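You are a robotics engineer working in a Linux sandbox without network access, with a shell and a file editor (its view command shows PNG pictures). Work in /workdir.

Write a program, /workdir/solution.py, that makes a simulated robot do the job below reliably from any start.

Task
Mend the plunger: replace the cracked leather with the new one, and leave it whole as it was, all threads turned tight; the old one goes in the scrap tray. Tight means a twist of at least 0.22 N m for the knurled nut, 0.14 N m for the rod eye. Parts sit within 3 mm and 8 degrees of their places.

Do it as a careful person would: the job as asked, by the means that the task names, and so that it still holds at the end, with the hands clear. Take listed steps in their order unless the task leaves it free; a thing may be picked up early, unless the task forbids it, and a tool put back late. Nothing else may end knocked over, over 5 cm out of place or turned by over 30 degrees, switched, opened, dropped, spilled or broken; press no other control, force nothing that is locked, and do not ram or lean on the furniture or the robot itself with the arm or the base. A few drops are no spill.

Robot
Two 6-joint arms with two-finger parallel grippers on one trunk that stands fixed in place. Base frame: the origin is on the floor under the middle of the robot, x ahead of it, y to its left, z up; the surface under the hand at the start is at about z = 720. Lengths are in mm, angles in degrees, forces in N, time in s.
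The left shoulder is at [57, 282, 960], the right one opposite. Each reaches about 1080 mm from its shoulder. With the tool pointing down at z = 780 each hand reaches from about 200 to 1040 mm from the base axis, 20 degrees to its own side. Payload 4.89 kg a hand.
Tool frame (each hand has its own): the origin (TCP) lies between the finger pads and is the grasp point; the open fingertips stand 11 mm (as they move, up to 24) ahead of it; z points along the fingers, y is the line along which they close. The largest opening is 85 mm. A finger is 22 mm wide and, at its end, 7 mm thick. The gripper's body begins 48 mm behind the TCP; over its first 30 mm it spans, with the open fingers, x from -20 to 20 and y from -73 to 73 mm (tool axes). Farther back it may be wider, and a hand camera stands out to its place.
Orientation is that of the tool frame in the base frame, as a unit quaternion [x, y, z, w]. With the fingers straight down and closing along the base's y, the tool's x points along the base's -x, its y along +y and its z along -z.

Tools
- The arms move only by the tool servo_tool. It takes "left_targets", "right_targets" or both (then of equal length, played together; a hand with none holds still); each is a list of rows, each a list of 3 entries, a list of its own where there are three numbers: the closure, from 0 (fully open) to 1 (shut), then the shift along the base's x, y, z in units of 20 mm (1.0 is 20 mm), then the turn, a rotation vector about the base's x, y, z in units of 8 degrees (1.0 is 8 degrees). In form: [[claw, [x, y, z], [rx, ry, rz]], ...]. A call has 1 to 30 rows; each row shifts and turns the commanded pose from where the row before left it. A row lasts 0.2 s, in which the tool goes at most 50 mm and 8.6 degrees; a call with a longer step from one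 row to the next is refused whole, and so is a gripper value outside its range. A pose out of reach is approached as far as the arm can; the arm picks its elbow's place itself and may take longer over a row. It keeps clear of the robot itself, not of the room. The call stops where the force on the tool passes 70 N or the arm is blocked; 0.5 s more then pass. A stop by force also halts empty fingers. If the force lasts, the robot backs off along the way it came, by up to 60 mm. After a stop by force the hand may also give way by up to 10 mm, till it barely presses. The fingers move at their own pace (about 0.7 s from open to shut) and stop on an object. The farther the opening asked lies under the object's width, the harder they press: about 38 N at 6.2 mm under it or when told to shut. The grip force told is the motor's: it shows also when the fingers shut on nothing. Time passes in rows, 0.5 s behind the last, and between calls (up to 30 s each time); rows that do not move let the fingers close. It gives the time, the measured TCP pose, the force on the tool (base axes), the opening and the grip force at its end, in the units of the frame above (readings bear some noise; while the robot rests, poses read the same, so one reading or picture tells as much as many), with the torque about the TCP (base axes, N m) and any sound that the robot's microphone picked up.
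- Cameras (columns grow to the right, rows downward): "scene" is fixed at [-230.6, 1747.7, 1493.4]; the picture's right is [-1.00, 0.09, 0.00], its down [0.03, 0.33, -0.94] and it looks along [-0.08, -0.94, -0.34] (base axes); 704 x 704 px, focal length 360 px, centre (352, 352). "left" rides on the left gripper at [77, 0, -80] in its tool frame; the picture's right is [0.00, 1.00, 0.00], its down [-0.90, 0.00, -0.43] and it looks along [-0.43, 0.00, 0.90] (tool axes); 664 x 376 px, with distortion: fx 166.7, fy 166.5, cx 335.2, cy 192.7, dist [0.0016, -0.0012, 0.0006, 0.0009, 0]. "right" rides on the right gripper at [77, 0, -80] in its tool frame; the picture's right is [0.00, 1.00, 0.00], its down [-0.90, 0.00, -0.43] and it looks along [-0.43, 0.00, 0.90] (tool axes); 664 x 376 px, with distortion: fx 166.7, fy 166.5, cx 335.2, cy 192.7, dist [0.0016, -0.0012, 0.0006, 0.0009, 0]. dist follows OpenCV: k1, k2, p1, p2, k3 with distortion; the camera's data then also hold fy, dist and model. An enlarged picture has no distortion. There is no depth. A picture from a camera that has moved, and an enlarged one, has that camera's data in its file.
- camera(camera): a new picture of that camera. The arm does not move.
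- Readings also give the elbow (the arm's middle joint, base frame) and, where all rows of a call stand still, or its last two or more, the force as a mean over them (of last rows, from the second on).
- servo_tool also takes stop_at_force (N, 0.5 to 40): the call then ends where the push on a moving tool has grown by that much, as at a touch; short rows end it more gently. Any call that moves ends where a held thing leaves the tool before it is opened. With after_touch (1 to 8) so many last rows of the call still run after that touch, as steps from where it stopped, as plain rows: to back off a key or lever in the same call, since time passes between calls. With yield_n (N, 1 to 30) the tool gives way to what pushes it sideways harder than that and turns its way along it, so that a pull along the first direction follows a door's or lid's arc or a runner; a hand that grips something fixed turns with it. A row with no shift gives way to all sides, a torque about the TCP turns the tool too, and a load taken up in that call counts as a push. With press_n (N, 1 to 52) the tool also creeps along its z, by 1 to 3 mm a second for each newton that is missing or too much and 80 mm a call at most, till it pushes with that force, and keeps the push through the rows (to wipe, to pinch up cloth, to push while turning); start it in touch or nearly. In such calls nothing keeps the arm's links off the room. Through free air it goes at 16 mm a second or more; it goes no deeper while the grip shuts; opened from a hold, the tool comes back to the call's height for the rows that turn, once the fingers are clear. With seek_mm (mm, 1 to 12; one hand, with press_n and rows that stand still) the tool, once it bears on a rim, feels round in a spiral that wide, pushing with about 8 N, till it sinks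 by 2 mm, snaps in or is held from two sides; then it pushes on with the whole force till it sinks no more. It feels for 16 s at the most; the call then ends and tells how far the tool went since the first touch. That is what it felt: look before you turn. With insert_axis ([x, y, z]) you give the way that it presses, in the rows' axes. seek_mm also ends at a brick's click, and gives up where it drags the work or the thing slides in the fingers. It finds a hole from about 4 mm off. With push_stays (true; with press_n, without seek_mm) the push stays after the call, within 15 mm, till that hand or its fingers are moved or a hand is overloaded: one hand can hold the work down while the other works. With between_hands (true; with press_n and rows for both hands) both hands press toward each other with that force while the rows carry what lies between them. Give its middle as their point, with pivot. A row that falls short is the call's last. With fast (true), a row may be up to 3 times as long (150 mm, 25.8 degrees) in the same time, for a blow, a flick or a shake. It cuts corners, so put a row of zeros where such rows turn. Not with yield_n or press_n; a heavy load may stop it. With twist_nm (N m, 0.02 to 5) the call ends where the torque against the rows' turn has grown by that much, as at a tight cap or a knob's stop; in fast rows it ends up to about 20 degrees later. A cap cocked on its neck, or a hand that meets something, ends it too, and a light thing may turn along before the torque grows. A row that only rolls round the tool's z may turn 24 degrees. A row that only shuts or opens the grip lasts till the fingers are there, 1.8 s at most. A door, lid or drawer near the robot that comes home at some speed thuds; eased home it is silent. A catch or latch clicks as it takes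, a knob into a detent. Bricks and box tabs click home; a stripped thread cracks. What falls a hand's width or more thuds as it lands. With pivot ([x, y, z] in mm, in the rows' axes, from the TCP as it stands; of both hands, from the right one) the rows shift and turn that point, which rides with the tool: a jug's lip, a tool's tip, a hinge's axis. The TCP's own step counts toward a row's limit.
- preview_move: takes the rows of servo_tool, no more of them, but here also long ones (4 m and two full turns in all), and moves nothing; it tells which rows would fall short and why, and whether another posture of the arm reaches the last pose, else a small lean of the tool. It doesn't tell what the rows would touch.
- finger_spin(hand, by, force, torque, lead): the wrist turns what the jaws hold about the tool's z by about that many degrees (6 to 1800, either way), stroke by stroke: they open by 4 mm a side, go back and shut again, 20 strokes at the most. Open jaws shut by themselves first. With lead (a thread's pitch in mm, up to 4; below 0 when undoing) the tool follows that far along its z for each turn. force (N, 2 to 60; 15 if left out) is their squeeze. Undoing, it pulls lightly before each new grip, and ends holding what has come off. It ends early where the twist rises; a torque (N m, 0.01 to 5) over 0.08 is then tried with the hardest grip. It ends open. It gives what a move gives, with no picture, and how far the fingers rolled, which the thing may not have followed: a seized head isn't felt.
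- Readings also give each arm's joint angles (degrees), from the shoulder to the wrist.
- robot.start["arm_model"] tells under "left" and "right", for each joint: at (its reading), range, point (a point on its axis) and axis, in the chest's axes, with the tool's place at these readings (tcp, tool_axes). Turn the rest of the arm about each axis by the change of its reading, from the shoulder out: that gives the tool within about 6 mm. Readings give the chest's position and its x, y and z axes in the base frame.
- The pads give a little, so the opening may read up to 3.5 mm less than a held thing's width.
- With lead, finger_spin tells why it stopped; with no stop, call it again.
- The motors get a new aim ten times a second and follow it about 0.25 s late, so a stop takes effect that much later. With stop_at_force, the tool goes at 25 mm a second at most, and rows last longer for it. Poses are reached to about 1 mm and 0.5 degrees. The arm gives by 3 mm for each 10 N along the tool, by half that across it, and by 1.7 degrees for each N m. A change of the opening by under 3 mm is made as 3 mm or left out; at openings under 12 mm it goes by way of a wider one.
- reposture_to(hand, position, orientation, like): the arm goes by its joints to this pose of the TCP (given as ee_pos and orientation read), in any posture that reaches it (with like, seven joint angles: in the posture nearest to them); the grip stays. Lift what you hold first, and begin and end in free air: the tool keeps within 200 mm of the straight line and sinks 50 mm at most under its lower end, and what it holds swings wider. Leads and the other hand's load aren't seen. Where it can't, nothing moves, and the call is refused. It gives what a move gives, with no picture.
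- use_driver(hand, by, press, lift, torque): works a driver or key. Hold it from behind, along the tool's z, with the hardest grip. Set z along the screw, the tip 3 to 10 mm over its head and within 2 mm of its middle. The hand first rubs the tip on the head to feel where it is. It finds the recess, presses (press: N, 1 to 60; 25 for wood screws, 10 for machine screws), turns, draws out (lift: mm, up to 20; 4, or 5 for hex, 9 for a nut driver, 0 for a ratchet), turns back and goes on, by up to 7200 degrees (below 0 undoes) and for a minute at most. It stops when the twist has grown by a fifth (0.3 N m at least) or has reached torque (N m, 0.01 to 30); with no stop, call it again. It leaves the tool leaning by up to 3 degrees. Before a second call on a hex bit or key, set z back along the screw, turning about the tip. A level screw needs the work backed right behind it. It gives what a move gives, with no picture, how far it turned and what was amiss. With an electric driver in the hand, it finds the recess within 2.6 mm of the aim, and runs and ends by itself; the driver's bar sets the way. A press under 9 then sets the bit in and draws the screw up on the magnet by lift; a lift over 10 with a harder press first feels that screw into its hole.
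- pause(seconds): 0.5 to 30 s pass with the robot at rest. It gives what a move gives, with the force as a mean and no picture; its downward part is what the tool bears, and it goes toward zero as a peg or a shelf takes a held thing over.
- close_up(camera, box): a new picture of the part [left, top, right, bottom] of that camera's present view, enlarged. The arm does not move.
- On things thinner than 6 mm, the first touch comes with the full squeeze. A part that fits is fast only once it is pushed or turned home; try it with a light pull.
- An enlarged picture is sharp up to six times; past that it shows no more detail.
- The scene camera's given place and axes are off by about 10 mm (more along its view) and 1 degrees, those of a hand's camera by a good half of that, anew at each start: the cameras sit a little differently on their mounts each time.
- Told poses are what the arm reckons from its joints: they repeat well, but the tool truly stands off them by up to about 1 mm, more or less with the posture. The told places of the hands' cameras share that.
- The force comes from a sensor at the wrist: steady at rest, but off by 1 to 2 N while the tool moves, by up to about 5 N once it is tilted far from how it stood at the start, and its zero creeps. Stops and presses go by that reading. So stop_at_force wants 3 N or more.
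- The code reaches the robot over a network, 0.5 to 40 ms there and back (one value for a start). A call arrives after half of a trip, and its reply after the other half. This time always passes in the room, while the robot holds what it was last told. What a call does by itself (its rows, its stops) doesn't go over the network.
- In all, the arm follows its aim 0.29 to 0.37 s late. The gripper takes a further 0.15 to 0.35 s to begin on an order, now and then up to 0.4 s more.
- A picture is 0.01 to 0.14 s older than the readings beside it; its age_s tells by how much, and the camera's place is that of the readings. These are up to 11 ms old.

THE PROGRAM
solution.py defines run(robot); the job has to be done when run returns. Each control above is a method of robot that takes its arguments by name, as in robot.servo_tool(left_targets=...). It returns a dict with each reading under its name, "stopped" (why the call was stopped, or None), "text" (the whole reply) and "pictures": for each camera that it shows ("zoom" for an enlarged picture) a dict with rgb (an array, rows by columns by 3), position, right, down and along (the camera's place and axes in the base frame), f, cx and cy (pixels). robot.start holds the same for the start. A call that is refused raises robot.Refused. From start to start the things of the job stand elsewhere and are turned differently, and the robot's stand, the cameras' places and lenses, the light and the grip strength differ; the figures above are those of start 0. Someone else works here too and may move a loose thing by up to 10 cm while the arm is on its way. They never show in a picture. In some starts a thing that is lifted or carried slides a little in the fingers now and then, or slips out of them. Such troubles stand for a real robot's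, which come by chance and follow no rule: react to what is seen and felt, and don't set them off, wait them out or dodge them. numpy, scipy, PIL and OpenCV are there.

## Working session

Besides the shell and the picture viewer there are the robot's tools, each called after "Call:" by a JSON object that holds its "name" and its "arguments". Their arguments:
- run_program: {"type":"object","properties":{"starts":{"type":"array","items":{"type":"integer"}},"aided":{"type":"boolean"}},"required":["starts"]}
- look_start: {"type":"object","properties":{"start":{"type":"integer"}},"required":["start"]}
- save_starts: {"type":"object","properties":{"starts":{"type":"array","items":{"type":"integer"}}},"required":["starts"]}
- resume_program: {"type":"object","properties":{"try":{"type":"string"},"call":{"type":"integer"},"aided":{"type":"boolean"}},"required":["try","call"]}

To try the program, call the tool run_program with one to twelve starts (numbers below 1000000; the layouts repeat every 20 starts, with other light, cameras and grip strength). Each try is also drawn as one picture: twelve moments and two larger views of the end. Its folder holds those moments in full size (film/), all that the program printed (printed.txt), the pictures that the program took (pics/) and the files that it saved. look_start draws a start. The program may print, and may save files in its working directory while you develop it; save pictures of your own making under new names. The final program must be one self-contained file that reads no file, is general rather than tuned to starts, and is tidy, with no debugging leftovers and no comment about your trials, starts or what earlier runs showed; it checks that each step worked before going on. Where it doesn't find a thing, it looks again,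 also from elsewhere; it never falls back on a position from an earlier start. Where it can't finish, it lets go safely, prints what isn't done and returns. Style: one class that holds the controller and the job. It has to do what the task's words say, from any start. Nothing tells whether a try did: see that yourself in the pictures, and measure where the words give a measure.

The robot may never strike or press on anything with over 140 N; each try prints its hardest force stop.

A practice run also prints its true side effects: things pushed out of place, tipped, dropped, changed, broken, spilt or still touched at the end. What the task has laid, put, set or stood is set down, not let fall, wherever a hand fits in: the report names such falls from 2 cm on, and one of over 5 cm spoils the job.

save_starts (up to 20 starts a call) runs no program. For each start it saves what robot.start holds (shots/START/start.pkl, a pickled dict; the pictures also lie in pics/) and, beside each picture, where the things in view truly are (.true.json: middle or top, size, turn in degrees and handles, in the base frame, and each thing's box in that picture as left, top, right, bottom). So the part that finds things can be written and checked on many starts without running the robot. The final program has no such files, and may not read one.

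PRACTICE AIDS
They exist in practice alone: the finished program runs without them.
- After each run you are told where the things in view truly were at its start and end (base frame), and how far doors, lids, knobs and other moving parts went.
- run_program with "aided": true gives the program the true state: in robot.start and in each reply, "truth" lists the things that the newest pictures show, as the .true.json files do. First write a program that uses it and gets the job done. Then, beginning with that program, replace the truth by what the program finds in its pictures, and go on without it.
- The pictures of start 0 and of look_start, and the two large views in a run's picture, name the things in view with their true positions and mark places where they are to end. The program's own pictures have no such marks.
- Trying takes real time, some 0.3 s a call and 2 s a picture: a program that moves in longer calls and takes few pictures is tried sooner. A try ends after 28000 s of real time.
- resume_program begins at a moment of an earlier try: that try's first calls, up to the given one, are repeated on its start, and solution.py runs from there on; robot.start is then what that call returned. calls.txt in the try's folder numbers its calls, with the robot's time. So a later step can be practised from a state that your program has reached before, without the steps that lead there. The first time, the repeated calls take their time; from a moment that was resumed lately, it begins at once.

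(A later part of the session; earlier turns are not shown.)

```bash
cd /workdir; cat dev/hooks.py dev/build.py; cat dev/mock.py
```

```text
import sys as _sys, time as _time, traceback as _tb
from PIL import Image as _Image
_fit = fit
_LOG = open("log.txt", "w", buffering=1)
_JOB = None
def _f(v, n=1): return np.round(np.array(v, float), n).tolist()
def log(*a): print("%6.1f" % (_JOB.state.get("t", 0) if _JOB else 0), *a, file=_LOG)
def _overlay(view, group, others, name):
    im = np.clip(np.exp(view.log) - 12, 0, 255).astype(np.uint8)
    try:
        for x, y in project(view, visible_edges(view, group, others)[0]).round().astype(int): im[y, x] = (0, 255, 255)
    except Exception: pass
    im[view.hidden > 0] //= 2
    _Image.fromarray(im).save(name, quality=85)
def fit(views, group, freedom, reach, others=(), mount_play=np.zeros(6)):
    was = group[0].place.copy()
    r = _fit(views, group, freedom, reach, others, mount_play)
    who = _sys._getframe(1).f_code.co_name
    if who != "match":
        log("  fit", who, group[0].name, round(r, 2), "moved", _f(group[0].place - was), _JOB.err(group[0]), _f(views[0].mount, 4) if who == "calibrate" else "")
        for k, v in enumerate(views): _JOB.n += 1; _overlay(v, group, others, "ov_%03d_%s_%s.jpg" % (_JOB.n, who, group[0].name.split()[-1]))
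    return r
class Dev(PlungerJob):
    n = 0; truth = {}; last = None
    def __init__(self, robot):
        global _JOB
        self.state = robot.start; _JOB = self
        super().__init__(robot)
        for name in ("camera", "close_up"):
            def wrap(call):
                def f(**kw):
                    r = call(**kw); self.keep(r); return r
                return f
            try: setattr(robot, name, wrap(getattr(robot, name)))
            except Exception as e: log("no wrap", e)
    def keep(self, r):
        for t in r.get("truth") or []:
            old, where = self.truth.get(t["name"]), lambda t: np.array(t.get("centre") or t.get("top") or [0, 0, 0])
            if old and t["name"] in (*KINDS, "scrap tin") and t["name"] != self.last and np.linalg.norm(where(t) - where(old)) > 4:
                log("TRUTH MOVED", t["name"], _f(where(old)), "->", _f(where(t)), "tilt", t.get("tilt"))
            self.truth[t["name"]] = t
        self.last = self.hold and self.hold.name
    def err(self, thing):
        t = self.truth.get(thing.name)
        if not t or "centre" not in t: return "at %s" % _f(thing.place)
        return "err %s slant %.1f/%s" % (_f(middle(thing) - t["centre"]), slant(thing.axes), t.get("tilt"))
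    def send(self, steps, **options):
        who = [_sys._getframe(k).f_code.co_name for k in (2, 1)]; held = self.hold and self.hold.name
        try: return super().send(steps, **options)
        finally:
            self.keep(self.state); s = self.state
            log("    %s>%s" % tuple(who), self.arm.side[0], len(steps), _f(np.sum(steps, 0)), "->", _f(self.pose()), "F", _f(self.load()[:3]), "M", _f(self.load()[3:], 2),
                "op", s[self.arm.side + "_opening"], *(["H", self.err(self.things[held]), "yaw", self.truth.get(held, {}).get("yaw")] if held else []), (s["stopped"] or "")[:90], *[v for k, v in s.items() if "sound" in k and v])
    def match(self, views, guess, reach):
        r = super().match(views, guess, reach)
        others = [t for n, t in self.things.items() if n != guess.name]
        self.tried.append((r, guess, views[-1], others, colour_match(views[-1], guess, others, self.arm.wood)))
        return r
    def best_guess(self, guesses, reach, earlier=()):
        self.tried = []; t0 = _time.process_time()
        r = super().best_guess(guesses, reach, earlier)
        if self.tried:
            s, g, v, o, c = max(self.tried, key=lambda x: x[0]); self.n += 1
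            log("  guess", g.name, "#%d" % self.n, "n", len(self.tried), "score", _f(sorted([x[0] for x in self.tried])[::-1][:3], 2), "colour %.2f" % c, self.err(g), "OK" if r else "REJECTED", "cpu %.1f" % (_time.process_time() - t0))
            _overlay(v, [g], o, "ov_%03d_guess_%s.jpg" % (self.n, g.name.split()[-1]))
        else: log("  guess", guesses[0].name, "not in view")
        return r
    def plan(self, name, goal):
        t0 = _time.process_time(); p = super().plan(name, goal)
        log("PLAN", name, goal, p and (p.arm.side, _f([p.cost, p.bearing, p.angle, p.tilt], 2)), "cpu %.1f" % (_time.process_time() - t0))
        return p
    def let_go(self):
        log("TROUBLE", _sys.exc_info()[1], [(n, t.get("centre"), t.get("tilt")) for n, t in self.truth.items() if n in str(_sys.exc_info()[1])]); return super().let_go()
    def release(self):
        thing = self.things[self.hold.name]; super().release(); log("RELEASED", thing.name, self.err(thing))
def run(robot):
    job = Dev(robot)
    try: job.mend()
    except Exception: _tb.print_exc(file=_sys.stdout)
    log("END")
import sys
src = ''.join(open(f'/workdir/dev/{f}.py').read() for f in ('p1_geometry', 'p2_vision', 'p3_job'))
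open('/workdir/dev/core.py', 'w').write(src)
for extra in sys.argv[1:]:
    src += '\n\n' + open(f'/workdir/dev/{extra}.py').read()
open('/workdir/solution.py', 'w').write(src)
compile(src, 'solution.py', 'exec')
print(len(src.splitlines()), 'lines')
"""Crude offline stand-in for the robot: only for finding logic errors."""
import pickle, json, sys, re, types, numpy as np, cv2
from scipy.spatial.transform import Rotation as Rot
src = open('/workdir/dev/core.py').read()
src = src.replace("return SimpleNamespace(edges=edges, contains=contains,", "return SimpleNamespace(mesh=('l', outline, axes, origin), edges=edges, contains=contains,")
src = src.replace("return SimpleNamespace(edges=lambda eye:", "return SimpleNamespace(mesh=('b', outline, half, 0), edges=lambda eye:")
src = src.replace("    wrist = tcp +", "    postures.joints = arm.at + change\n    wrist = tcp +")
C = types.ModuleType('core'); exec(compile(src, 'core.py', 'exec'), C.__dict__)
UP = C.UP; WOOD = np.array([4.86, .31, .45])
def rgb_of(t):
    m, a, b = t; g = m + (b - a) / 3
    return np.exp([g + a, g, g - b]) - 12
def quads(piece):
    k, o, a, org = piece.mesh; Q = []
    for p, q in zip(o, np.roll(o, -1, 0)):
        n = int(np.linalg.norm(q - p) / 6) + 1
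        for u, v in zip(np.linspace(p, q, n + 1), np.linspace(p, q, n + 1)[1:]):
            if k == 'l':
                t = np.linspace(0, 2 * np.pi, 33); ring = lambda w: np.c_[w[0] * np.cos(t), w[0] * np.sin(t), np.full(33, w[1])] @ a.T + org
                A, B = ring(u), ring(v); Q += list(np.stack([A[:-1], A[1:], B[1:], B[:-1]], 1))
            elif q is not o[0] and not np.allclose(q, o[0]):
                c = np.array([[1, 1], [-1, 1], [-1, -1], [1, -1], [1, 1]]); ring = lambda w: np.c_[c * (a - w[0]), np.full(5, w[1])]
                A, B = ring(u), ring(v); Q += list(np.stack([A[:-1], A[1:], B[1:], B[:-1]], 1))
    if k == 'b': Q.append(np.c_[np.array([[1, 1], [-1, 1], [-1, -1], [1, -1]]) * (a - o[-1, 0]), np.full(4, o[-1, 1])])
    return np.array(Q)
MESH = {n: [quads(p) for p in k.pieces] for n, k in C.KINDS.items()}
class Refused(Exception): pass
class Fake:
    Refused = Refused
    def __init__(s, start, seed=0, slip=0., move=0.):
        s.rng = np.random.default_rng(seed); s.slip, s.mv = slip, move
        d = pickle.load(open(f'/workdir/shots/{start}/start.pkl', 'rb')); T = {}
        for c in ('left', 'right', 'scene'):
            for t in json.load(open(f'/workdir/shots/{start}/pics/000_{c}.true.json'))['things']: T[t['name']] = t
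        S = np.r_[T['cracked leather']['centre'][:2], 720.]; yaw = T['cracked leather']['yaw']; s.S = S
        s.th = {C.STAND: C.body(C.STAND, S, C.turn(UP, yaw + 90))}
        for n in (C.OLD, *C.ABOVE_LEATHER): s.th[n] = C.body(n, S + UP * C.KINDS[n].seat, C.turn(UP, yaw + 90))
        s.th[C.NEW] = C.body(C.NEW, np.r_[T['new leather']['centre'][:2], 730.]); s.board = s.th[C.NEW].place.copy()
        s.th[C.TRAY] = C.body(C.TRAY, np.r_[T['scrap tin']['top'][:2], 720.], C.turn(UP, T['scrap tin']['yaw']))
        sg = -np.sign(yaw); s.leaf = S + sg * np.array([250, -310, 0]); s.sg = sg
        s.thread = {C.EYE: 0., C.NUT: 0.}
        s.arms = {h: C.make_arm(h, d) for h in ('left', 'right')}
        s.p = {h: np.array(d[h + '_ee_pos']) for h in s.arms}; s.R = {h: Rot.from_quat(d[h + '_orientation']).as_matrix() for h in s.arms}
        s.az = {h: 0. for h in s.arms}; s.op = {h: 85. for h in s.arms}; s.held = {h: None for h in s.arms}
        s.F = {h: np.zeros(6) for h in s.arms}; s.t = 0; s.calls = 0; s.pics = 0; s.wind = 0; s.events = []
        s.mount = {h: np.r_[s.rng.normal(0, 3.5, 3), s.rng.normal(0, .008, 3)] for h in s.arms}
        s.start = dict(d, **s.reply()); s.start['pictures'] = {h: s.camera(h)['pictures'][h] for h in s.arms}
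    def pose(s, h): R = s.R[h]; return np.r_[s.p[h], s.az[h], np.degrees(np.arctan2(R[2, 0], -R[2, 2]))]
    def reply(s, stopped=None):
        r = dict(stopped=stopped, text='', t=round(s.t, 1))
        for h in s.arms:
            spare, _ = C.postures(s.arms[h], s.pose(h)[None]); q = C.postures.joints[0]
            if spare[0] < -0.5: s.note('OUT OF REACH', h, s.pose(h).round(), q.round())
            r.update({h + '_ee_pos': s.p[h].round(1).tolist(), h + '_orientation': Rot.from_matrix(s.R[h]).as_quat().round(4).tolist(), h + '_opening': s.op[h],
                      h + '_ft_force': s.F[h][:3].tolist(), h + '_moment': s.F[h][3:].tolist(), h + '_joint angles': np.insert(q, 2, 0).tolist(), h + '_finger_force': 0})
        return r
    def note(s, *a): s.events.append(a); print('   [mock %.0f]' % s.t, *a)
    def floor(s, t):
        if C.apart(t.place, s.S) < 4 and C.slant(t.axes) < 8 and t.place[2] > 760:
            if t.name in s.thread: return t.place[2]
            return 720 + t.kind.seat + 6 * t.kind.pitch
        m = C.middle(t)
        if C.apart(m, s.S) < 22: return 874
        on = lambda n: np.all(np.abs((m - s.th[n].place) @ s.th[n].axes)[:2] < C.KINDS[n].skin.max(0)[:2])
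        return 720 + max(24 * on(C.STAND), 4 * on(C.TRAY), 10 * (C.apart(m, s.board) < 55))
    def drop(s, t, slip):
        fall = C.lowest(t) - s.floor(t)
        if fall > 3 and not slip: s.note('FALL', t.name, round(fall, 1))
        if C.apart(t.place, s.S) < 4 and C.lowest(t) > 760 and C.slant(t.axes) < 8: t.place[2] -= fall; return
        axes, spot = t.axes, C.middle(t)
        if fall > 60:
            axes = C.turn(UP, s.rng.uniform(0, 360)) @ C.turn(C.LEFT, s.rng.choice([0, 90, 180 if t.name in (C.NEW, C.OLD) else 90]))
            for k in range(100):
                spot = C.middle(t) + s.rng.normal(0, 20 + k, 3); e = np.abs(spot - s.S)[:2] - [55, 65]
                if (e.max() > t.kind.size or (e.max() < -8 and C.apart(spot, s.S) > 20 + t.kind.size)) and all(o is t or o.name == C.STAND or o.place[2] > 760 or C.apart(spot, C.middle(o)) > o.kind.size + t.kind.size for o in s.th.values()): break
        n = C.laid(t.name, axes, np.r_[spot[:2], 720]); t.place, t.axes = n.place, n.axes; t.place[2] += s.floor(t) - 720
        if slip: s.note('SLIP', t.name, 'to', C.middle(t).round(), 'slant', round(C.slant(t.axes)))
    def servo_tool(s, left_targets=None, right_targets=None, stop_at_force=None, twist_nm=None, pivot=None, **kw):
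        h = 'left' if left_targets else 'right'; rows = left_targets or right_targets; s.calls += 1; s.t += .5
        assert 1 <= len(rows) <= 30; json.dumps([rows, pivot]); m0 = s.F[h][5]
        for claw, d, w in rows:
            d, w = np.array(d) * 20, np.array(w) * 8; s.t += max(.2, np.linalg.norm(d) / 25 if stop_at_force else 0)
            pure = np.linalg.norm(np.cross(w, s.R[h][:, 2])) < .4 and np.linalg.norm(d) < 1
            if np.linalg.norm(d) > 50 or np.linalg.norm(w) > (24 if pure else 8.6): raise Refused('row too long %s %s' % (d, w))
            want = 85 * (1 - claw); H = s.held[h]
            if abs(want - s.op[h]) > 3 and not (H and want < s.op[h]) and not np.any(d) and not np.any(w): s.t += .9
            if H and want > s.op[h]:
                s.held[h] = None; s.F[h][:] = 0; s.wind = 0; t = H[0]; H = None
                if t.name not in s.thread: s.drop(t, False)
            if not H:
                if want < s.op[h] - 1:
                    for t in s.th.values():
                        L = (C.surface(t) - s.p[h]) @ s.R[h]; tip = C.fingertip(min(t.kind.width, 60))
                        L = L[(np.abs(L[:, 0]) < 11) & (L[:, 2] < tip - 1) & (L[:, 2] > tip - 38) & (np.abs(L[:, 1]) < s.op[h] / 2)]
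                        if t.kind.seat and len(L) > 8 and np.ptp(L[:, 1]) > want:
                            if t.name == C.EYE and C.slant(t.axes) < 10:
                                a = C.off_multiple(C.heading(s.R[h][:, 1]) - C.heading(t.axes[:, 0]), 180); t.axes = C.turn(UP, a) @ t.axes
                                if t.name in s.thread: s.thread[t.name] += a
                                want = 12.
                            else: want = round(float(np.ptp(L[:, 1])), 1)
                            if t.name not in s.thread: t.place = t.place - s.R[h][:, 1] * ((C.middle(t) - s.p[h]) @ s.R[h][:, 1])
                            H = s.held[h] = [t, (t.place - s.p[h]) @ s.R[h], s.R[h].T @ t.axes]; break
                s.op[h] = want
            Q = C.turn(w, 1); old = s.p[h].copy()
            if pivot is not None: pv = np.array(pivot); d = d + pv - Q @ pv; pivot = Q @ pv
            s.p[h] = s.p[h] + d; s.R[h] = Q @ s.R[h]; s.az[h] += C.off_multiple(C.heading(s.R[h][:, 1]) - 90 - s.az[h], 360)
            if H:
                t = H[0]; goal = s.p[h] + s.R[h] @ H[1]; k = t.kind
                if t.name not in s.thread and k.pitch and C.apart(goal, s.S) < 3.5 and goal[2] < 720 + k.seat + 6 * k.pitch + .01 and goal[2] > 790 and w[2] < -1: s.thread[t.name] = 2160.
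                if t.name in s.thread:
                    a = s.thread[t.name] + w[2] - s.wind; s.wind = max(-a, 0); s.thread[t.name] = a = max(a, 0)
                    t.place = s.S + UP * (k.seat + a / 360 * k.pitch); t.axes = s.R[h] @ H[2]
                    s.F[h][2] = 2.3 * (t.place[2] - goal[2]); s.F[h][5] = (max(1 - a / 20, 0) * k.twist / .6 + .2 * s.wind + .02) if w[2] <= 0 else 0
                    if a > 2160: del s.thread[t.name]
                    if twist_nm and w[2] < 0 and s.F[h][5] - m0 > twist_nm: return s.reply('torque grew')
                    continue
                t.place, t.axes = goal, s.R[h] @ H[2]; pen = s.floor(t) - C.lowest(t); s.F[h][2] = 2.3 * max(pen, 0) - .8
                if pen > 0:
                    if stop_at_force and d[2] < 0: s.p[h][2] += pen; t.place[2] += pen; s.F[h][2] = 0; return s.reply('force')
                    if pen > 4: s.note('RAM', t.name, pen, t.place.round())
                    t.place[2] += pen
                elif pen < -15 and s.rng.random() < s.slip * np.linalg.norm(d) / 300:
                    s.held[h] = None; s.op[h] = 0; s.drop(t, True); return s.reply('the held thing left the tool')
            elif s.mv and s.rng.random() < s.mv * np.linalg.norm(d) / 1000:
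                loose = [t for t in s.th.values() if t.name != C.STAND and t.place[2] < 740 and t.name != C.OLD and (t.name != C.TRAY or s.th[C.OLD].place[2] > 760)]
                if loose:
                    t = min(loose, key=lambda t: C.apart(t.place, s.p[h]))
                    for _ in range(30):
                        q = t.place + np.r_[s.rng.uniform(-70, 70, 2), 0]
                        if np.linalg.norm(q - s.p[h]) > 100 and q[0] > 400 and all(o is t or o.place[2] > 760 or C.apart(q, o.place) > min(o.kind.size, 90) + t.kind.size + 10 for o in s.th.values()) and not np.all(np.abs(q - s.leaf)[:2] < np.array([100, 210]) + t.kind.size):
                            t.place = q
                            if t.name != C.TRAY: t.place[2] += s.floor(t) - C.lowest(t)
                            s.note('MOVED', t.name, q.round()); break
            for t in s.th.values():
                if H and t is H[0] or np.linalg.norm(C.middle(t) - s.p[h]) > 260: continue
                L = (C.surface(t) - s.p[h]) @ s.R[h]; L[:, 1] = np.abs(L[:, 1])
                g = [C.box_gaps(L, lo, hi) for lo, hi, _ in C.hand_boxes(s.op[h], s.op[h])]
                if min(g) < -.3:
                    if stop_at_force and d[2] < 0: s.p[h] = old; s.note('touch', t.name, int(np.argmin(g))); return s.reply('force')
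                    s.note('HIT', t.name, np.round(g, 1), s.pose(h).round())
        return s.reply()
    def render(s, h, f, cx, cy):
        a = s.arms[h]; E0, A0 = s.p[h] + s.R[h] @ a.camera_place, s.R[h] @ a.camera_axes
        E, A = E0 + A0 @ s.mount[h][:3], A0 @ Rot.from_rotvec(s.mount[h][3:]).as_matrix(); s.pics += 1
        im = np.zeros((376 * 2, 664 * 2, 3), np.uint8); im[:] = (130, 60, 45)
        def draw(Q, col, sort=True):
            N = C.unit(np.cross(Q[:, 2] - Q[:, 0], Q[:, 3] - Q[:, 1])); P = (Q - E) @ A; sh = .8 + .3 * (N @ [.3, .3, .9])
            ok = (P[..., 2].min(1) > 5) & ((((Q[:, 0] - E) * N).sum(1) < 0) | (not sort))
            U = ((P[..., :2] / np.maximum(P[..., 2:], 1) * f + [cx, cy] + .5) * 2 - .5) * 16; ok &= np.abs(U).max((1, 2)) < 3e6
            col = np.broadcast_to(col, (len(Q), 3))
            for i in (np.argsort(-np.linalg.norm(P.mean(1), axis=1)) if sort else range(len(Q))):
                if ok[i]: cv2.fillConvexPoly(im, U[i].astype(np.int32), np.clip(col[i] * (sh[i] if sort else 1), 0, 255).tolist(), 8, 4)
        def flat(x0, x1, y0, y1, z, n=1):
            X, Y = np.linspace(x0, x1, n + 1), np.linspace(y0, y1, n + 1)
            return np.array([[[X[i], Y[j], z], [X[i + 1], Y[j], z], [X[i + 1], Y[j + 1], z], [X[i], Y[j + 1], z]] for i in range(n) for j in range(n)])
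        draw(flat(330, 1060, s.S[1] - 580, s.S[1] + 580, 720, 20), rgb_of(WOOD), False)
        draw(flat(s.board[0] - 50, s.board[0] + 50, s.board[1] - 50, s.board[1] + 50, 730), rgb_of(WOOD + [.12, 0, 0]), False)
        L = flat(s.leaf[0] - 96, s.leaf[0] + 96, s.leaf[1] - 210, s.leaf[1] + 210, 721, 8); draw(L, (225, 215, 200), False)
        L[..., 2] = 853 + s.sg * (L[..., 0] - s.leaf[0]) * 265 / 193; draw(L, (235, 225, 205), False)
        Qs, cs = [], []
        for t in s.th.values():
            for i, Q in enumerate(MESH[t.name]):
                col = rgb_of(WOOD + (C.KINDS[C.FOLLOWER].colour if t.name == C.STAND and i == 2 else t.kind.colour)); Q = Q @ t.axes.T + t.place
                if t.kind.pieces[i].mesh[0] == 'b': draw(Q[-1:], col * 1.07, False); draw(Q[:-1], col)
                else: Qs.append(Q); cs.append(np.tile(col, (len(Q), 1)))
        draw(np.concatenate(Qs), np.concatenate(cs))
        for lo, hi, _ in C.hand_boxes(s.op[h], s.op[h])[:3]:
            for sd in (-1, 1):
                P = (C.box_corners(lo, hi) * [1, sd, 1] @ s.R[h].T + s.p[h] - E) @ A
                cv2.fillConvexPoly(im, cv2.convexHull(((P[:, :2] / P[:, 2:] * f + [cx, cy]) * 2).astype(np.int32)), (25, 25, 28))
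        im = np.clip(cv2.resize(im, (664, 376), interpolation=cv2.INTER_AREA) + s.rng.normal(0, 1, (376, 664, 3)), 0, 255).astype(np.uint8)
        return dict(rgb=im, position=E0, right=A0[:, 0], down=A0[:, 1], along=A0[:, 2], f=f, cx=cx, cy=cy)
    def camera(s, camera):
        K = s.arms[camera].lens; return dict(pictures={camera: s.render(camera, K[0, 0], K[0, 2], K[1, 2])})
    def close_up(s, camera, box):
        K = s.arms[camera].lens; l, t, r, b = box; assert r > l and b > t; k = min(6, 664 / (r - l), 376 / (b - t))
        return dict(pictures=dict(zoom=s.render(camera, K[0, 0] * k, 332 + (K[0, 2] - (l + r) / 2) * k, 188 + (K[1, 2] - (t + b) / 2) * k)))
    def verdict(s):
        ok = all(C.apart(s.th[n].place, s.S) < 3 and abs(s.th[n].place[2] - 720 - C.KINDS[n].seat) < 2 and C.slant(s.th[n].axes) < 8 for n in (C.NEW, *C.ABOVE_LEATHER))
        ok &= all(s.thread.get(n, 99) < 3 for n in (C.EYE, C.NUT)) and C.apart(C.middle(s.th[C.OLD]), s.th[C.TRAY].place) < 40
        return 'ok' if ok else 'FAILED', 't', round(s.t), 'calls', s.calls, 'pics', s.pics, 'ring', round(C.heading(s.th[C.EYE].axes[:, 0]))
if __name__ == '__main__':
    import time, os
    a = sys.argv[1:]; slip = float(os.environ.get('SLIP', 0)); mv = float(os.environ.get('MOVE', 0))
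    class J(C.PlungerJob):
        def plan(s, name, goal):
            p = super().plan(name, goal)
            if os.environ.get('V'): print('%5.0f plan' % s.robot.t, name, goal, p and (p.arm.side, round(p.cost, 2), round(p.bearing), p.angle, p.tilt))
            return p
        def match(s, views, guess, reach):
            r = super().match(views, guess, reach)
            if os.environ.get('V') == '2': print('      match', guess.name, round(r, 2), (guess.place - s.robot.th[guess.name].place).round(1), round(C.slant(guess.axes)))
            return r
    for n in a:
        t0 = time.time(); r = Fake(int(n) % 20, int(n), slip, mv); j = J(r); j.mend(); print('START', n, *r.verdict(), 'real', round(time.time() - t0), flush=True)
```

```bash
cd /workdir; n=$(grep -n "RELEASED knurled" runs/014_start6/log.txt | tail -1 | cut -d: -f1); sed -n "$((n-45)),$((n+45))p" runs/014_start6/log.txt | cut -c1-260
```

```text
 557.1     grip>open_to r 1 [0.0, 0.0, 0.0, 0.0, 0.0, 0.0] -> [650.0, 30.1, 840.8, 195.1, -0.1] F [-0.7, 2.6, 0.0] M [0.06, -0.02, -0.01] op 34.3 
 560.8     screw_down>roll r 15 [0.0, 0.0, -1.9, 0.0, 0.0, -336.3] -> [649.7, 30.1, 838.8, -141.4, 0.1] F [-0.4, 3.1, -0.2] M [0.0, -0.01, 0.05] op 34.3 H err [-0.7, -0.2, -0.1] slant 0.2/0 yaw 64.0 
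 562.1     regrip>open_to r 1 [0.0, 0.0, 0.0, 0.0, 0.0, 0.0] -> [649.9, 28.9, 839.0, -141.5, 0.1] F [0.1, 0.1, -0.5] M [-0.02, 0.02, 0.03] op 47.6 
 565.9     regrip>roll r 15 [0.0, 0.0, 0.0, 0.0, 0.0, 336.2] -> [649.8, 29.0, 839.4, 194.8, 0.1] F [0.0, 0.1, -0.2] M [-0.02, 0.0, 0.0] op 47.6 
 566.8     regrip>glide r 1 [-0.1, 0.2, -0.2, -0.0, 0.1, -0.1] -> [649.8, 29.0, 839.3, 194.7, 0.1] F [-0.1, 0.2, -0.3] M [-0.04, -0.01, 0.0] op 47.6 
 568.8     grip>open_to r 1 [0.0, 0.0, 0.0, 0.0, 0.0, 0.0] -> [649.5, 30.2, 839.6, 194.7, 0.1] F [-0.6, 2.8, 0.3] M [0.04, -0.04, 0.01] op 33.7 
 572.6     screw_down>roll r 15 [0.0, 0.0, -1.9, 0.0, 0.0, -335.8] -> [649.6, 29.9, 837.5, -140.8, 0.0] F [0.0, -0.1, -0.1] M [-0.24, -0.06, 0.02] op 33.7 H err [-0.5, -0.1, -0.1] slant 0.1/0 yaw 88.0 
 573.9     regrip>open_to r 1 [0.0, 0.0, 0.0, 0.0, 0.0, 0.0] -> [649.6, 29.9, 837.5, -140.8, 0.0] F [-0.1, 0.0, 0.1] M [0.01, -0.03, -0.01] op 47.3 
 577.6     regrip>roll r 15 [0.0, 0.0, 0.0, 0.0, 0.0, 335.8] -> [649.6, 29.4, 837.3, 194.9, -0.0] F [0.0, -0.2, -0.1] M [0.02, -0.02, -0.01] op 47.3 
 578.6     regrip>glide r 1 [0.1, -0.2, -0.0, 0.1, 0.0, 0.0] -> [649.7, 29.4, 837.6, 194.8, 0.0] F [0.2, 0.0, -0.1] M [0.0, 0.01, -0.02] op 47.3 
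 580.1     grip>open_to r 1 [0.0, 0.0, 0.0, 0.0, 0.0, 0.0] -> [649.6, 29.9, 837.7, 194.8, 0.0] F [0.1, 2.4, 0.2] M [0.07, 0.04, -0.03] op 33.7 
 583.8     screw_down>roll r 15 [0.0, 0.0, -1.9, 0.0, 0.0, -335.9] -> [649.7, 30.0, 835.9, -140.8, 0.0] F [-0.3, 3.2, 0.0] M [-0.01, -0.02, 0.05] op 33.7 H err [-0.4, -0.0, 0.4] slant 0.0/0 yaw 112.0 
 585.2     regrip>open_to r 1 [0.0, 0.0, 0.0, 0.0, 0.0, 0.0] -> [649.7, 29.0, 836.1, -141.0, 0.0] F [-0.2, -0.2, 0.1] M [0.02, -0.04, 0.03] op 46.9 
 588.9     regrip>roll r 15 [0.0, 0.0, 0.0, 0.0, 0.0, 335.9] -> [649.6, 29.1, 835.9, 194.9, -0.1] F [-0.4, -0.3, -0.1] M [0.04, -0.05, 0.01] op 46.9 
 589.8     regrip>glide r 1 [0.1, 0.1, -0.5, 0.1, -0.1, 0.0] -> [649.6, 29.0, 836.0, 194.9, -0.1] F [-0.4, -0.4, -0.1] M [0.05, -0.06, 0.01] op 46.9 
 591.9     grip>open_to r 1 [0.0, 0.0, 0.0, 0.0, 0.0, 0.0] -> [650.3, 30.1, 836.4, 194.9, 0.3] F [-0.3, 3.8, 0.4] M [0.16, 0.15, 0.0] op 34.0 
 597.0     screw_down>roll r 26 [0.0, 0.0, -0.4, 0.0, 0.0, -75.0] -> [650.0, 29.7, 836.1, 135.1, 0.3] F [-0.3, 0.6, 0.2] M [-0.1, 0.0, -0.14] op 34.0 H err [-0.5, 0.4, 0.0] slant 0.2/0 yaw 53.0 stopped in row 22 (right hand): the torque grew by the amount aske
 598.3     tighten>roll r 3 [0.0, 0.0, 0.0, 0.0, 0.0, -3.0] -> [650.0, 29.7, 836.1, 132.4, 0.4] F [0.2, 0.5, 0.1] M [-0.06, 0.01, 0.08] op 33.7 H err [-0.5, 0.4, 0.0] slant 0.2/0 yaw 52.0 
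 599.6     tighten>roll r 3 [0.0, 0.0, 0.0, 0.0, 0.0, -3.0] -> [650.0, 29.7, 836.1, 129.4, 0.4] F [0.4, 0.2, 0.7] M [-0.1, 0.14, 0.05] op 33.7 H err [-0.4, 0.4, 0.0] slant 0.1/0 yaw 52.0 
 601.0     tighten>roll r 3 [0.0, 0.0, 0.0, 0.0, 0.0, -3.0] -> [650.0, 29.6, 836.1, 126.6, 0.4] F [0.7, 0.6, 0.2] M [-0.16, 0.11, 0.24] op 33.3 H err [-0.4, 0.3, 0.0] slant 0.3/0 yaw 51.0 
 602.3     tighten>roll r 3 [0.0, 0.0, 0.0, 0.0, 0.0, -1.5] -> [650.0, 29.6, 836.1, 125.5, 0.4] F [0.5, -0.2, 0.6] M [-0.08, 0.21, 0.24] op 33.3 H err [-0.4, 0.3, 0.0] slant 0.2/0 yaw 50.0 
 603.6     tighten>roll r 3 [0.0, 0.0, 0.0, 0.0, 0.0, -1.5] -> [650.0, 29.6, 836.1, 124.0, 0.4] F [-0.4, 0.0, 1.4] M [-0.14, 0.17, 0.31] op 33.3 H err [-0.4, 0.3, 0.0] slant 0.2/0 yaw 49.0 
 605.0     tighten>roll r 3 [0.0, 0.0, 0.0, 0.0, 0.0, -1.5] -> [650.0, 29.7, 836.1, 122.4, 0.5] F [0.7, 0.9, -0.1] M [-0.08, -0.05, 0.34] op 33.3 H err [-0.4, 0.4, 0.0] slant 0.3/0 yaw 48.0 
 606.3     tighten>roll r 3 [0.0, 0.0, 0.0, 0.0, 0.0, -1.5] -> [649.9, 29.7, 836.1, 121.0, 0.5] F [0.4, 1.0, 0.4] M [-0.17, 0.15, 0.43] op 33.3 H err [-0.5, 0.4, 0.0] slant 0.3/0 yaw 47.0 
 607.6     tighten>roll r 3 [0.0, 0.0, 0.0, 0.0, 0.0, -1.5] -> [649.9, 29.7, 836.1, 119.7, 0.4] F [0.2, 0.8, 1.2] M [-0.2, 0.26, 0.42] op 33.7 H err [-0.5, 0.4, 0.0] slant 0.4/0 yaw 47.0 
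 608.9     tighten>roll r 3 [0.0, 0.0, 0.0, 0.0, 0.0, -1.5] -> [649.9, 29.7, 836.0, 118.2, 0.5] F [-0.1, 0.4, 0.1] M [0.02, -0.31, 0.26] op 33.7 H err [-0.4, 0.4, -0.1] slant 0.3/0 yaw 45.0 
 610.3     tighten>roll r 3 [0.0, 0.0, 0.0, 0.0, 0.0, -1.5] -> [649.9, 29.8, 836.0, 116.7, 0.4] F [0.5, 0.2, 0.9] M [-0.14, 0.33, 0.36] op 33.7 H err [-0.4, 0.5, -0.1] slant 0.3/0 yaw 44.0 
 611.6     tighten>roll r 3 [0.0, 0.0, 0.0, 0.0, 0.0, -1.5] -> [649.8, 29.8, 836.0, 115.3, 0.5] F [0.3, 0.2, 0.3] M [-0.01, -0.18, 0.46] op 33.7 H err [-0.4, 0.5, -0.1] slant 0.2/0 yaw 43.0 
 612.9     tighten>roll r 3 [0.0, 0.0, 0.0, 0.0, 0.0, -1.5] -> [649.8, 29.8, 835.9, 113.9, 0.1] F [-0.8, 0.1, 0.5] M [-0.04, -0.14, 0.48] op 33.7 H err [-0.5, 0.7, -0.2] slant 0.2/0 yaw 43.0 
 614.3     tighten>roll r 3 [0.0, 0.0, 0.0, 0.0, 0.0, -1.5] -> [649.6, 29.8, 835.9, 112.0, 0.1] F [0.3, 0.8, 0.9] M [-0.12, 0.24, 0.42] op 34.0 H err [-0.6, 0.7, -0.2] slant 0.2/0 yaw 43.0 
 615.6     tighten>roll r 3 [0.0, 0.0, 0.0, 0.0, 0.0, -1.5] -> [649.6, 29.8, 835.9, 110.6, 0.1] F [0.1, 0.6, -0.1] M [-0.0, -0.2, 0.32] op 34.0 H err [-0.6, 0.7, -0.2] slant 0.3/0 yaw 43.0 
 616.9     tighten>roll r 3 [0.0, 0.0, 0.0, 0.0, 0.0, -1.5] -> [649.6, 29.9, 835.9, 109.1, 0.1] F [0.2, 0.3, 1.0] M [-0.08, 0.2, 0.38] op 34.0 H err [-0.6, 0.8, -0.2] slant 0.3/0 yaw 43.0 
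 618.3     tighten>roll r 3 [0.0, 0.0, 0.0, 0.0, 0.0, -1.5] -> [649.6, 29.9, 835.8, 107.6, 0.0] F [1.0, 0.9, 0.4] M [-0.03, 0.01, 0.36] op 34.3 H err [-0.6, 0.8, -0.3] slant 0.3/0 yaw 43.0 
 619.6     tighten>roll r 3 [0.0, 0.0, 0.0, 0.0, 0.0, -1.5] -> [649.6, 30.0, 835.8, 106.1, 0.1] F [-0.7, 0.0, 1.4] M [-0.04, 0.04, 0.3] op 34.3 H err [-0.6, 0.9, -0.3] slant 0.3/0 yaw 43.0 
 620.9     tighten>roll r 3 [0.0, 0.0, 0.0, 0.0, 0.0, -1.5] -> [649.5, 30.0, 835.8, 104.5, 0.1] F [0.6, 0.7, 0.1] M [-0.07, 0.1, 0.34] op 34.3 H err [-0.6, 0.9, -0.3] slant 0.3/0 yaw 42.0 
 622.3     tighten>roll r 3 [0.0, 0.0, 0.0, 0.0, 0.0, -1.5] -> [649.6, 29.6, 835.8, 102.9, 0.1] F [0.3, 0.7, 0.2] M [0.02, -0.14, 0.22] op 34.3 H err [-0.5, 0.5, -0.3] slant 0.3/0 yaw 42.0 
 623.6     tighten>roll r 3 [0.0, 0.0, 0.0, 0.0, 0.0, -1.5] -> [649.6, 29.6, 835.8, 101.3, 0.1] F [1.0, 0.8, 0.2] M [-0.06, 0.09, 0.27] op 34.3 H err [-0.5, 0.5, -0.3] slant 0.3/0 yaw 42.0 
 624.9     tighten>roll r 3 [0.0, 0.0, 0.0, 0.0, 0.0, -1.5] -> [649.6, 29.7, 835.8, 100.0, 0.1] F [0.6, 0.4, 0.9] M [-0.1, 0.18, 0.23] op 34.3 H err [-0.5, 0.6, -0.3] slant 0.3/0 yaw 42.0 
 626.3     tighten>roll r 3 [0.0, 0.0, 0.0, 0.0, 0.0, -1.5] -> [649.6, 29.7, 835.8, 98.3, 0.1] F [-0.6, 0.0, 1.2] M [-0.04, 0.04, 0.22] op 34.3 H err [-0.4, 0.6, -0.3] slant 0.3/0 yaw 42.0 
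 627.6     tighten>roll r 3 [0.0, 0.0, 0.0, 0.0, 0.0, -1.5] -> [649.6, 29.8, 835.7, 96.6, 0.1] F [0.8, 0.7, 0.2] M [-0.03, -0.04, 0.2] op 34.0 H err [-0.4, 0.7, -0.4] slant 0.3/0 yaw 42.0 
 628.9     tighten>roll r 3 [0.0, 0.0, 0.0, 0.0, 0.0, -1.5] -> [649.6, 29.8, 835.7, 95.3, 0.1] F [0.1, 0.0, 1.5] M [-0.05, 0.17, 0.18] op 34.0 H err [-0.4, 0.7, -0.4] slant 0.3/0 yaw 42.0 
 630.2     tighten>roll r 3 [0.0, 0.0, 0.0, 0.0, 0.0, -1.5] -> [649.6, 29.8, 835.7, 93.5, 0.1] F [-0.3, 0.0, 0.2] M [-0.0, -0.09, 0.14] op 34.0 H err [-0.4, 0.7, -0.4] slant 0.3/0 yaw 42.0 
 631.6     tighten>roll r 3 [0.0, 0.0, 0.0, 0.0, 0.0, -1.5] -> [649.6, 29.8, 835.7, 91.9, 0.1] F [0.6, 0.7, 0.3] M [-0.03, -0.02, 0.09] op 33.7 H err [-0.3, 0.7, -0.4] slant 0.3/0 yaw 42.0 
 632.9     release>open_to r 1 [0.0, 0.0, 0.0, 0.0, 0.0, 0.0] -> [649.6, 29.8, 835.7, 91.9, 0.1] F [-0.1, 0.3, 0.4] M [-0.03, -0.02, 0.01] op 49.3 
 637.0     release>rise r 17 [0.0, 0.0, 83.3, 0.0, 0.0, 0.0] -> [649.9, 29.8, 918.9, 91.9, 0.1] F [0.1, 0.6, 0.0] M [-0.08, 0.01, -0.01] op 49.3 
 637.0 RELEASED knurled nut err [-0.3, 0.7, -0.4] slant 0.3/0
 640.2     travel>glide r 12 [-85.2, 0.6, 17.9, 14.9, -14.2, -91.9] -> [564.9, 29.3, 937.8, -0.2, -22.8] F [0.5, 0.9, -0.5] M [-0.11, 0.07, -0.02] op 85.3 
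 640.2   guess plunger stand #73 n 1 score [0.73] colour 1.00 err [-1.0, -0.9, 0.0] slant 0.0/0 OK cpu 0.2
 640.2   guess knurled nut #74 n 6 score [0.82, 0.81, 0.2] colour 0.99 err [-0.3, -0.9, -0.2] slant 0.0/0 OK cpu 0.3
 640.2   guess valve disc #75 n 1 score [0.88] colour 0.90 err [-0.2, -0.6, 0.0] slant 0.0/0 OK cpu 0.1
 640.2 PLAN valve disc rod ('right', [0.51, -0.22, 0.0, 0.0]) cpu 2.4
 644.9     travel>glide r 4 [-55.1, 99.1, -131.8, 0.3, 22.8, -0.1] -> [509.1, 129.1, 805.1, -0.3, 0.0] F [0.1, 0.7, 0.1] M [-0.1, 0.02, 0.0] op 61.9 
 644.9   guess valve disc #76 n 1 score [0.78] colour 0.88 err [-0.2, -0.5, 0.0] slant 0.0/0 OK cpu 0.1
 646.0     take>glide r 1 [0.7, -0.6, -7.1, 0.0, 0.0, 0.1] -> [510.3, 128.1, 798.3, -0.3, 0.0] F [-0.2, 0.1, 0.3] M [-0.01, -0.02, -0.02] op 61.9 
 649.5     take>sink r 14 [0.0, 0.0, -54.9, 0.0, 0.0, 0.0] -> [509.9, 128.3, 743.4, -0.2, 0.0] F [0.2, 0.4, 0.4] M [-0.06, 0.04, 0.01] op 61.9 
 651.8     grip>open_to r 1 [0.0, 0.0, 0.0, 0.0, 0.0, 0.0] -> [509.9, 128.4, 743.9, -0.2, 0.0] F [-0.2, 0.0, 3.0] M [-0.06, -0.01, 0.01] op 40.5 
 653.1 TRUTH MOVED valve disc [510.0, 128.0, 726.0] -> [510.0, 128.0, 737.0] tilt 0
 653.1     lift>rise r 3 [0.0, 0.0, 12.0, 0.0, 0.0, 0.0] -> [509.7, 128.5, 755.1, -0.2, 0.0] F [-0.2, -0.4, -0.8] M [0.05, -0.04, -0.03] op 40.1 H err [-0.4, 0.5, 0.2] slant 0.1/0 yaw -90.0 
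 653.1   fit check_hold valve disc 0.88 moved [-1.6, -0.5, 2.1] err [-2.0, 0.0, 2.3] slant 0.2/0 
 655.0     travel>glide r 4 [-100.0, 0.0, 0.0, -0.1, 0.0, -0.0] -> [410.4, 128.4, 755.1, -0.2, 0.0] F [0.1, 0.1, -0.5] M [-0.0, 0.01, 0.0] op 40.1 H err [-0.7, -0.6, 0.2] slant 0.1/0 yaw -90.0 
 657.6     travel>glide r 9 [139.4, -99.2, 167.9, -0.1, 0.0, 0.2] -> [549.7, 28.8, 923.8, 0.3, 0.0] F [-0.2, 0.2, -0.4] M [-0.03, -0.03, -0.01] op 40.1 H err [-0.4, -0.3, -0.1] slant 0.5/0 yaw -90.0 
 659.1     travel>glide r 4 [100.1, 0.4, -0.8, 0.2, 0.0, -0.3] -> [649.6, 29.7, 923.1, -0.2, 0.0] F [-0.4, 0.1, -0.6] M [-0.02, -0.04, -0.01] op 40.1 H err [-0.5, -0.2, 0.2] slant 0.1/0 yaw -90.0 
 659.1   fit check_hold valve disc 0.87 moved [-1.5, -0.4, 1.6] err [-2.0, -0.6, 1.8] slant 0.2/0 
 659.1   guess plunger stand #79 n 1 score [0.78] colour 0.93 err [-1.5, -0.5, 0.0] slant 0.0/0 OK cpu 0.1
 660.3     put>glide r 1 [0.2, -0.5, -4.1, -0.3, 0.0, 0.2] -> [650.1, 28.9, 918.6, -0.2, -0.1] F [-0.5, -0.2, -0.2] M [0.05, -0.08, 0.0] op 40.1 H err [0.0, -0.2, -0.3] slant 0.5/0 yaw -90.0 
 662.7     lower>sink r 32 [0.0, 0.0, -83.5, 0.0, 0.0, 0.0] -> [649.9, 29.3, 895.1, -0.2, -0.1] F [-0.3, 1.2, 0.3] M [0.02, -0.05, 0.02] op 40.1 H err [-0.2, 0.2, 0.2] slant 0.5/0 yaw -90.0 stopped in row 10 (right hand): the force on the tool changed by as mu
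 662.7   fit check_hold valve disc 0.87 moved [-1.7, -0.4, 1.7] err [-1.8, -0.2, 1.9] slant 0.4/0 
 684.5     put>lower r 3 [0.0, 0.0, 0.0, 0.0, 0.0, 0.0] -> [648.8, 30.4, 846.3, 0.0, 0.0] F [-0.5, 2.1, 6.0] M [-0.05, -0.01, 0.0] op 43.9 H err [-0.3, 0.5, -0.6] slant 0.0/0 yaw -90.0 
 685.5     put>lower r 1 [0.0, 0.0, 3.5, 0.0, 0.0, 0.0] -> [648.9, 29.4, 846.2, 0.0, 0.0] F [0.1, 1.1, -0.1] M [-0.0, 0.02, 0.0] op 43.9 H err [-0.2, 0.5, -0.7] slant 0.0/0 yaw -90.0 
 686.7     lower>sink r 8 [0.0, 0.0, -12.0, 0.0, 0.0, 0.0] -> [649.0, 29.4, 846.2, 0.0, 0.0] F [0.2, 0.4, 0.4] M [-0.0, 0.01, 0.01] op 43.9 H err [-0.1, 0.5, -0.7] slant 0.0/0 yaw -90.0 stopped in row 3 (right hand): the force on the tool changed by as much as
 688.0     release>open_to r 1 [0.0, 0.0, 0.0, 0.0, 0.0, 0.0] -> [649.0, 29.4, 846.2, 0.0, 0.0] F [0.2, 0.0, -0.5] M [-0.01, 0.02, 0.02] op 58.1 
 691.7     release>rise r 15 [0.0, 0.0, 72.8, 0.0, 0.0, 0.0] -> [649.1, 29.0, 919.8, 0.0, 0.0] F [-0.2, 0.1, -0.0] M [0.01, -0.03, 0.0] op 58.1 
 691.7 RELEASED valve disc err [-0.1, 0.5, -0.7] slant 0.0/0
 693.3     travel>glide r 3 [-84.4, 1.4, 17.0, -0.2, -23.0, -0.0] -> [564.3, 30.1, 936.6, -0.2, -22.7] F [0.6, 0.8, -0.5] M [-0.06, 0.07, -0.01] op 84.7 
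 693.3   guess plunger stand #81 n 1 score [0.72] colour 0.99 err [-0.6, -0.6, 0.0] slant 0.0/0 OK cpu 0.1
 693.3   guess valve disc #82 n 5 score [0.8, 0.79, 0.0] colour 0.91 err [0.5, -0.1, -0.3] slant 0.0/0 OK cpu 0.2
 693.3   guess valve weight #83 n 1 score [0.81] colour 0.97 err [-0.6, -0.5, 0.0] slant 0.0/0 OK cpu 0.1
 693.3 PLAN valve weight rod ('right', [0.6, 0.36, 0.0, 0.0]) cpu 2.4
 697.9     travel>glide r 4 [-54.9, -101.6, -130.6, -0.1, 22.7, 0.6] -> [510.1, -70.9, 806.0, 0.3, -0.3] F [-0.1, -0.1, -0.2] M [0.02, -0.02, 0.01] op 50.0 
 697.9   guess valve weight #84 n 1 score [0.81] colour 0.91 err [-0.6, -0.5, 0.0] slant 0.0/0 OK cpu 0.1
 699.0     take>glide r 1 [-0.7, -0.6, -8.0, 0.1, 0.3, 0.0] -> [509.4, -71.7, 798.0, 0.3, 0.3] F [0.2, -0.1, -0.5] M [-0.0, 0.03, 0.02] op 50.0 
 702.7     take>sink r 15 [0.0, 0.0, -53.1, 0.0, 0.0, 0.0] -> [509.6, -71.9, 745.0, 0.5, 0.3] F [0.1, 0.1, 0.1] M [-0.01, 0.0, 0.0] op 50.0 
 704.9     grip>open_to r 1 [0.0, 0.0, 0.0, 0.0, 0.0, 0.0] -> [509.6, -71.9, 744.9, 0.5, 0.3] F [-0.3, -0.5, -0.3] M [0.04, -0.02, 0.01] op 32.0 
 706.2 TRUTH MOVED valve weight [510.0, -72.0, 729.0] -> [510.0, -72.0, 741.0] tilt 0
 706.2     lift>rise r 3 [0.0, 0.0, 12.0, 0.0, 0.0, 0.0] -> [509.7, -71.6, 756.9, 0.3, 0.3] F [0.2, 0.2, -1.8] M [-0.03, 0.03, -0.01] op 32.0 H err [-0.5, 0.3, 0.0] slant 0.0/0 yaw -89.0 
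 706.2   fit check_hold valve weight 0.88 moved [-1.0, -0.6, 1.2] err [-1.5, -0.3, 1.2] slant 0.2/0 
 708.2     travel>glide r 4 [-100.0, 0.0, 0.0, 0.2, 0.0, 0.0] -> [409.5, -72.0, 756.5, 0.5, 0.5] F [0.0, -0.2, -1.7] M [0.06, -0.01, -0.01] op 32.0 H err [-0.7, 0.1, -0.4] slant 0.6/0 yaw -89.0 
 710.8     travel>glide r 9 [140.4, 101.2, 167.5, -0.3, -0.1, -0.5] -> [549.9, 28.5, 924.2, 0.5, 0.3] F [0.1, -0.5, -1.5] M [0.09, 0.01, -0.01] op 32.0 H err [-0.3, -0.6, -0.7] slant 0.1/0 yaw -89.0 
 712.3     travel>glide r 4 [100.0, 0.7, -0.2, 0.3, 0.0, -0.5] -> [650.1, 30.1, 923.5, -0.1, 0.0] F [0.0, -0.3, -1.3] M [0.04, 0.0, -0.01] op 32.0 H err [-0.0, 0.2, -0.4] slant 0.6/1 yaw -90.0 
 712.3   fit check_hold valve weight 0.88 moved [-0.8, -0.5, 1.1] err [-1.9, -0.3, 0.7] slant 0.9/1 
 712.3   guess plunger stand #87 n 1 score [0.79] colour 0.93 err [-1.4, -0.6, 0.0] slant 0.0/0 OK cpu 0.1
```

```bash
cd /workdir; ls runs/014_start6 | grep -v '^ov_' ; cat runs/014_start6/printed.txt; grep -n "seek" runs/014_start6/calls.txt | cut -c1-900; tail -3 runs/014_start6/calls.txt | cut -c1-600; cat dev/exp1.py | head -60
```

```text
calls.txt
film
film.png
log.txt
pics
printed.txt
solution.py
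The plunger is mended, and the old leather lies in the scrap tray.
462 845.6 s close_up
463 846.1 s close_up
464 849.0 s servo_tool
def run(robot):
    j = Dev(robot); j.keep(robot.start); j.arm = j.arms[1]; j.travel(REST["left"]); j.arm = j.arms[0]
    j.look_at(np.array([680., -200, 720]), 68, 400, 0); j.overview()
    k = 0
    for g, ang, claw in ((2, -35, 1), (2, -35, 1), (2, -35, 1 - 55 / 85), (5, -35, 1), (8, -35, 1), (2, 0, 1), (6, 0, 1)):
        j.overview(); t = body(NEW, np.array(j.truth[NEW]["centre"]) - 10 * UP); KINDS[NEW].grip = g
        pose, w = j.grasp(t, 0, ang); j.arm.claw = 1 - 76 / 85
        if k == 0: j.glide(pose + [0, 0, 150, 0, 0])
        j.glide(pose + [0, 0, 25, 0, 0]); j.glide(pose, True); j.zero += j.load()
        j.arm.claw = claw; j.send([np.zeros(6)]); a = j.read("opening"); f = j.state["right_finger_force"]
        v = j.close_up([t], 16); _overlay(v, [t], [], "g%d_a.jpg" % k); b = j.truth[NEW]
        j.send([[0, 0, 15, 0, 0, 0]] + [np.zeros(6)] * 2); t.place[2] += 15
        v = j.close_up([t], 16); _overlay(v, [t], [], "g%d_b.jpg" % k); c = j.truth[NEW]
        print(g, ang, round(claw, 2), "open", a, f, "->", j.read("opening"), b["centre"], b["tilt"], c["centre"], c["tilt"])
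        j.sink(15, 5); j.open_to(76); k += 1
```

```bash
cd /workdir; for s in 014_start14 014_start8 014_start9 014_start13 014_start5; do echo == $s; grep "tighten>roll" runs/$s/log.txt | sed -E 's/.*-> \[[^,]*,[^,]*,[^,]*, ([^,]*),.*M \[[^,]*,[^,]*, ([^]]*)\] op ([0-9.]*).*yaw ([-0-9.]*).*/\1:\2:\4/' | tr '\n' ' '; echo; done
```

```text
== 014_start14
134.4:0.14:-141.0 131.1:0.13:-144.0 128.3:0.16:-147.0 125.6:0.35:-148.0 124.1:0.26:-148.0 122.5:0.29:-148.0 120.9:0.27:-148.0 119.4:0.28:-148.0 117.9:0.21:-148.0 116.1:0.2:-148.0 115.0:0.14:-148.0 113.1:0.12:-148.0 111.8:0.08:-148.0 110.1:0.04:-148.0 108.6:0.01:-148.0 107.5:0.21:-148.0 106.0:0.35:-149.0 104.6:0.43:-149.0 103.3:0.41:-149.0 101.7:0.49:-149.0 100.4:0.43:-149.0 98.9:0.42:-149.0 97.0:0.43:-150.0 95.5:0.36:-150.0 94.0:0.34:-150.0 92.4:0.29:-150.0 -77.1:0.13:103.0 -79.9:0.17:100.0 -81.7:0.2:98.0 -82.8:0.21:97.0 -84.5:0.23:96.0 -86.1:0.22:94.0 -87.2:0.24:93.0 -89.0:0.25:91.0 -90.5:0.26:90.0 -92.1:0.26:88.0 -93.3:0.41:87.0 
== 014_start8
117.2:0.15:71.0 114.6:0.22:69.0 112.8:0.28:68.0 111.8:0.32:67.0 110.2:0.38:66.0 109.0:0.44:66.0 107.5:0.47:65.0 106.0:0.48:64.0 104.5:0.49:64.0 102.8:0.46:64.0 101.4:0.43:64.0 99.7:0.44:63.0 98.3:0.29:63.0 96.6:0.34:63.0 95.1:0.25:63.0 93.5:0.32:63.0 92.1:0.27:63.0 90.3:0.22:63.0 89.0:0.23:63.0 87.3:0.17:63.0 86.0:0.04:63.0 84.1:0.08:63.0 82.5:-0.05:63.0 81.1:-0.01:63.0 79.6:0.05:63.0 -75.0:0.13:-75.0 -77.7:0.14:-78.0 -80.8:0.18:-81.0 -82.5:0.2:-82.0 -83.5:0.2:-83.0 -85.2:0.23:-85.0 -86.5:0.23:-86.0 -88.2:0.25:-88.0 -89.8:0.24:-90.0 -91.1:0.23:-91.0 -92.3:0.54:-92.0 
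== 014_start9
119.2:0.22:48.0 117.5:0.25:46.0 116.2:0.38:45.0 115.1:0.45:44.0 113.6:0.58:44.0 -76.7:0.13:-77.0 -79.6:0.18:-80.0 -81.1:0.18:-81.0 -82.7:0.2:-83.0 -84.0:0.21:-84.0 -85.5:0.2:-86.0 -86.9:0.21:-87.0 -88.7:0.21:-89.0 -89.9:0.22:-90.0 -91.5:0.24:-91.0 -92.1:0.79:-92.0 
== 014_start13
125.9:0.11:60.0 123.1:0.29:58.0 121.6:0.29:57.0 120.1:0.31:57.0 118.5:0.31:57.0 117.1:0.34:57.0 115.4:0.3:57.0 114.2:0.21:57.0 112.4:0.24:57.0 110.8:0.18:57.0 109.5:0.14:56.0 108.0:0.18:56.0 106.4:0.05:56.0 104.9:0.02:56.0 103.4:0.02:56.0 102.0:0.21:56.0 100.7:0.42:56.0 99.3:0.35:55.0 98.1:0.53:55.0 -81.4:0.17:-81.0 -82.7:0.16:-83.0 -84.2:0.21:-84.0 -85.9:0.21:-86.0 -87.1:0.23:-87.0 -88.7:0.23:-88.0 -90.3:0.2:-90.0 -91.5:0.23:-91.0 -93.2:0.22:-93.0 -94.4:0.47:-94.0 
== 014_start5
122.6:0.2:70.0 119.6:0.16:69.0 116.4:0.14:69.0 113.8:0.24:68.0 112.2:0.25:67.0 110.7:0.35:66.0 109.6:0.42:66.0 108.1:0.48:65.0 106.8:0.46:64.0 105.1:0.53:63.0 -89.8:0.15:-90.0 -91.3:0.16:-91.0 -92.8:0.17:-93.0 -94.5:0.17:-94.0 -95.6:0.15:-96.0 -97.5:0.22:-97.0 -98.6:0.26:-98.0 -100.2:0.29:-100.0 -101.8:0.27:-102.0 -103.1:0.27:-103.0 -104.7:0.26:-105.0 -106.3:0.35:-106.0 
```

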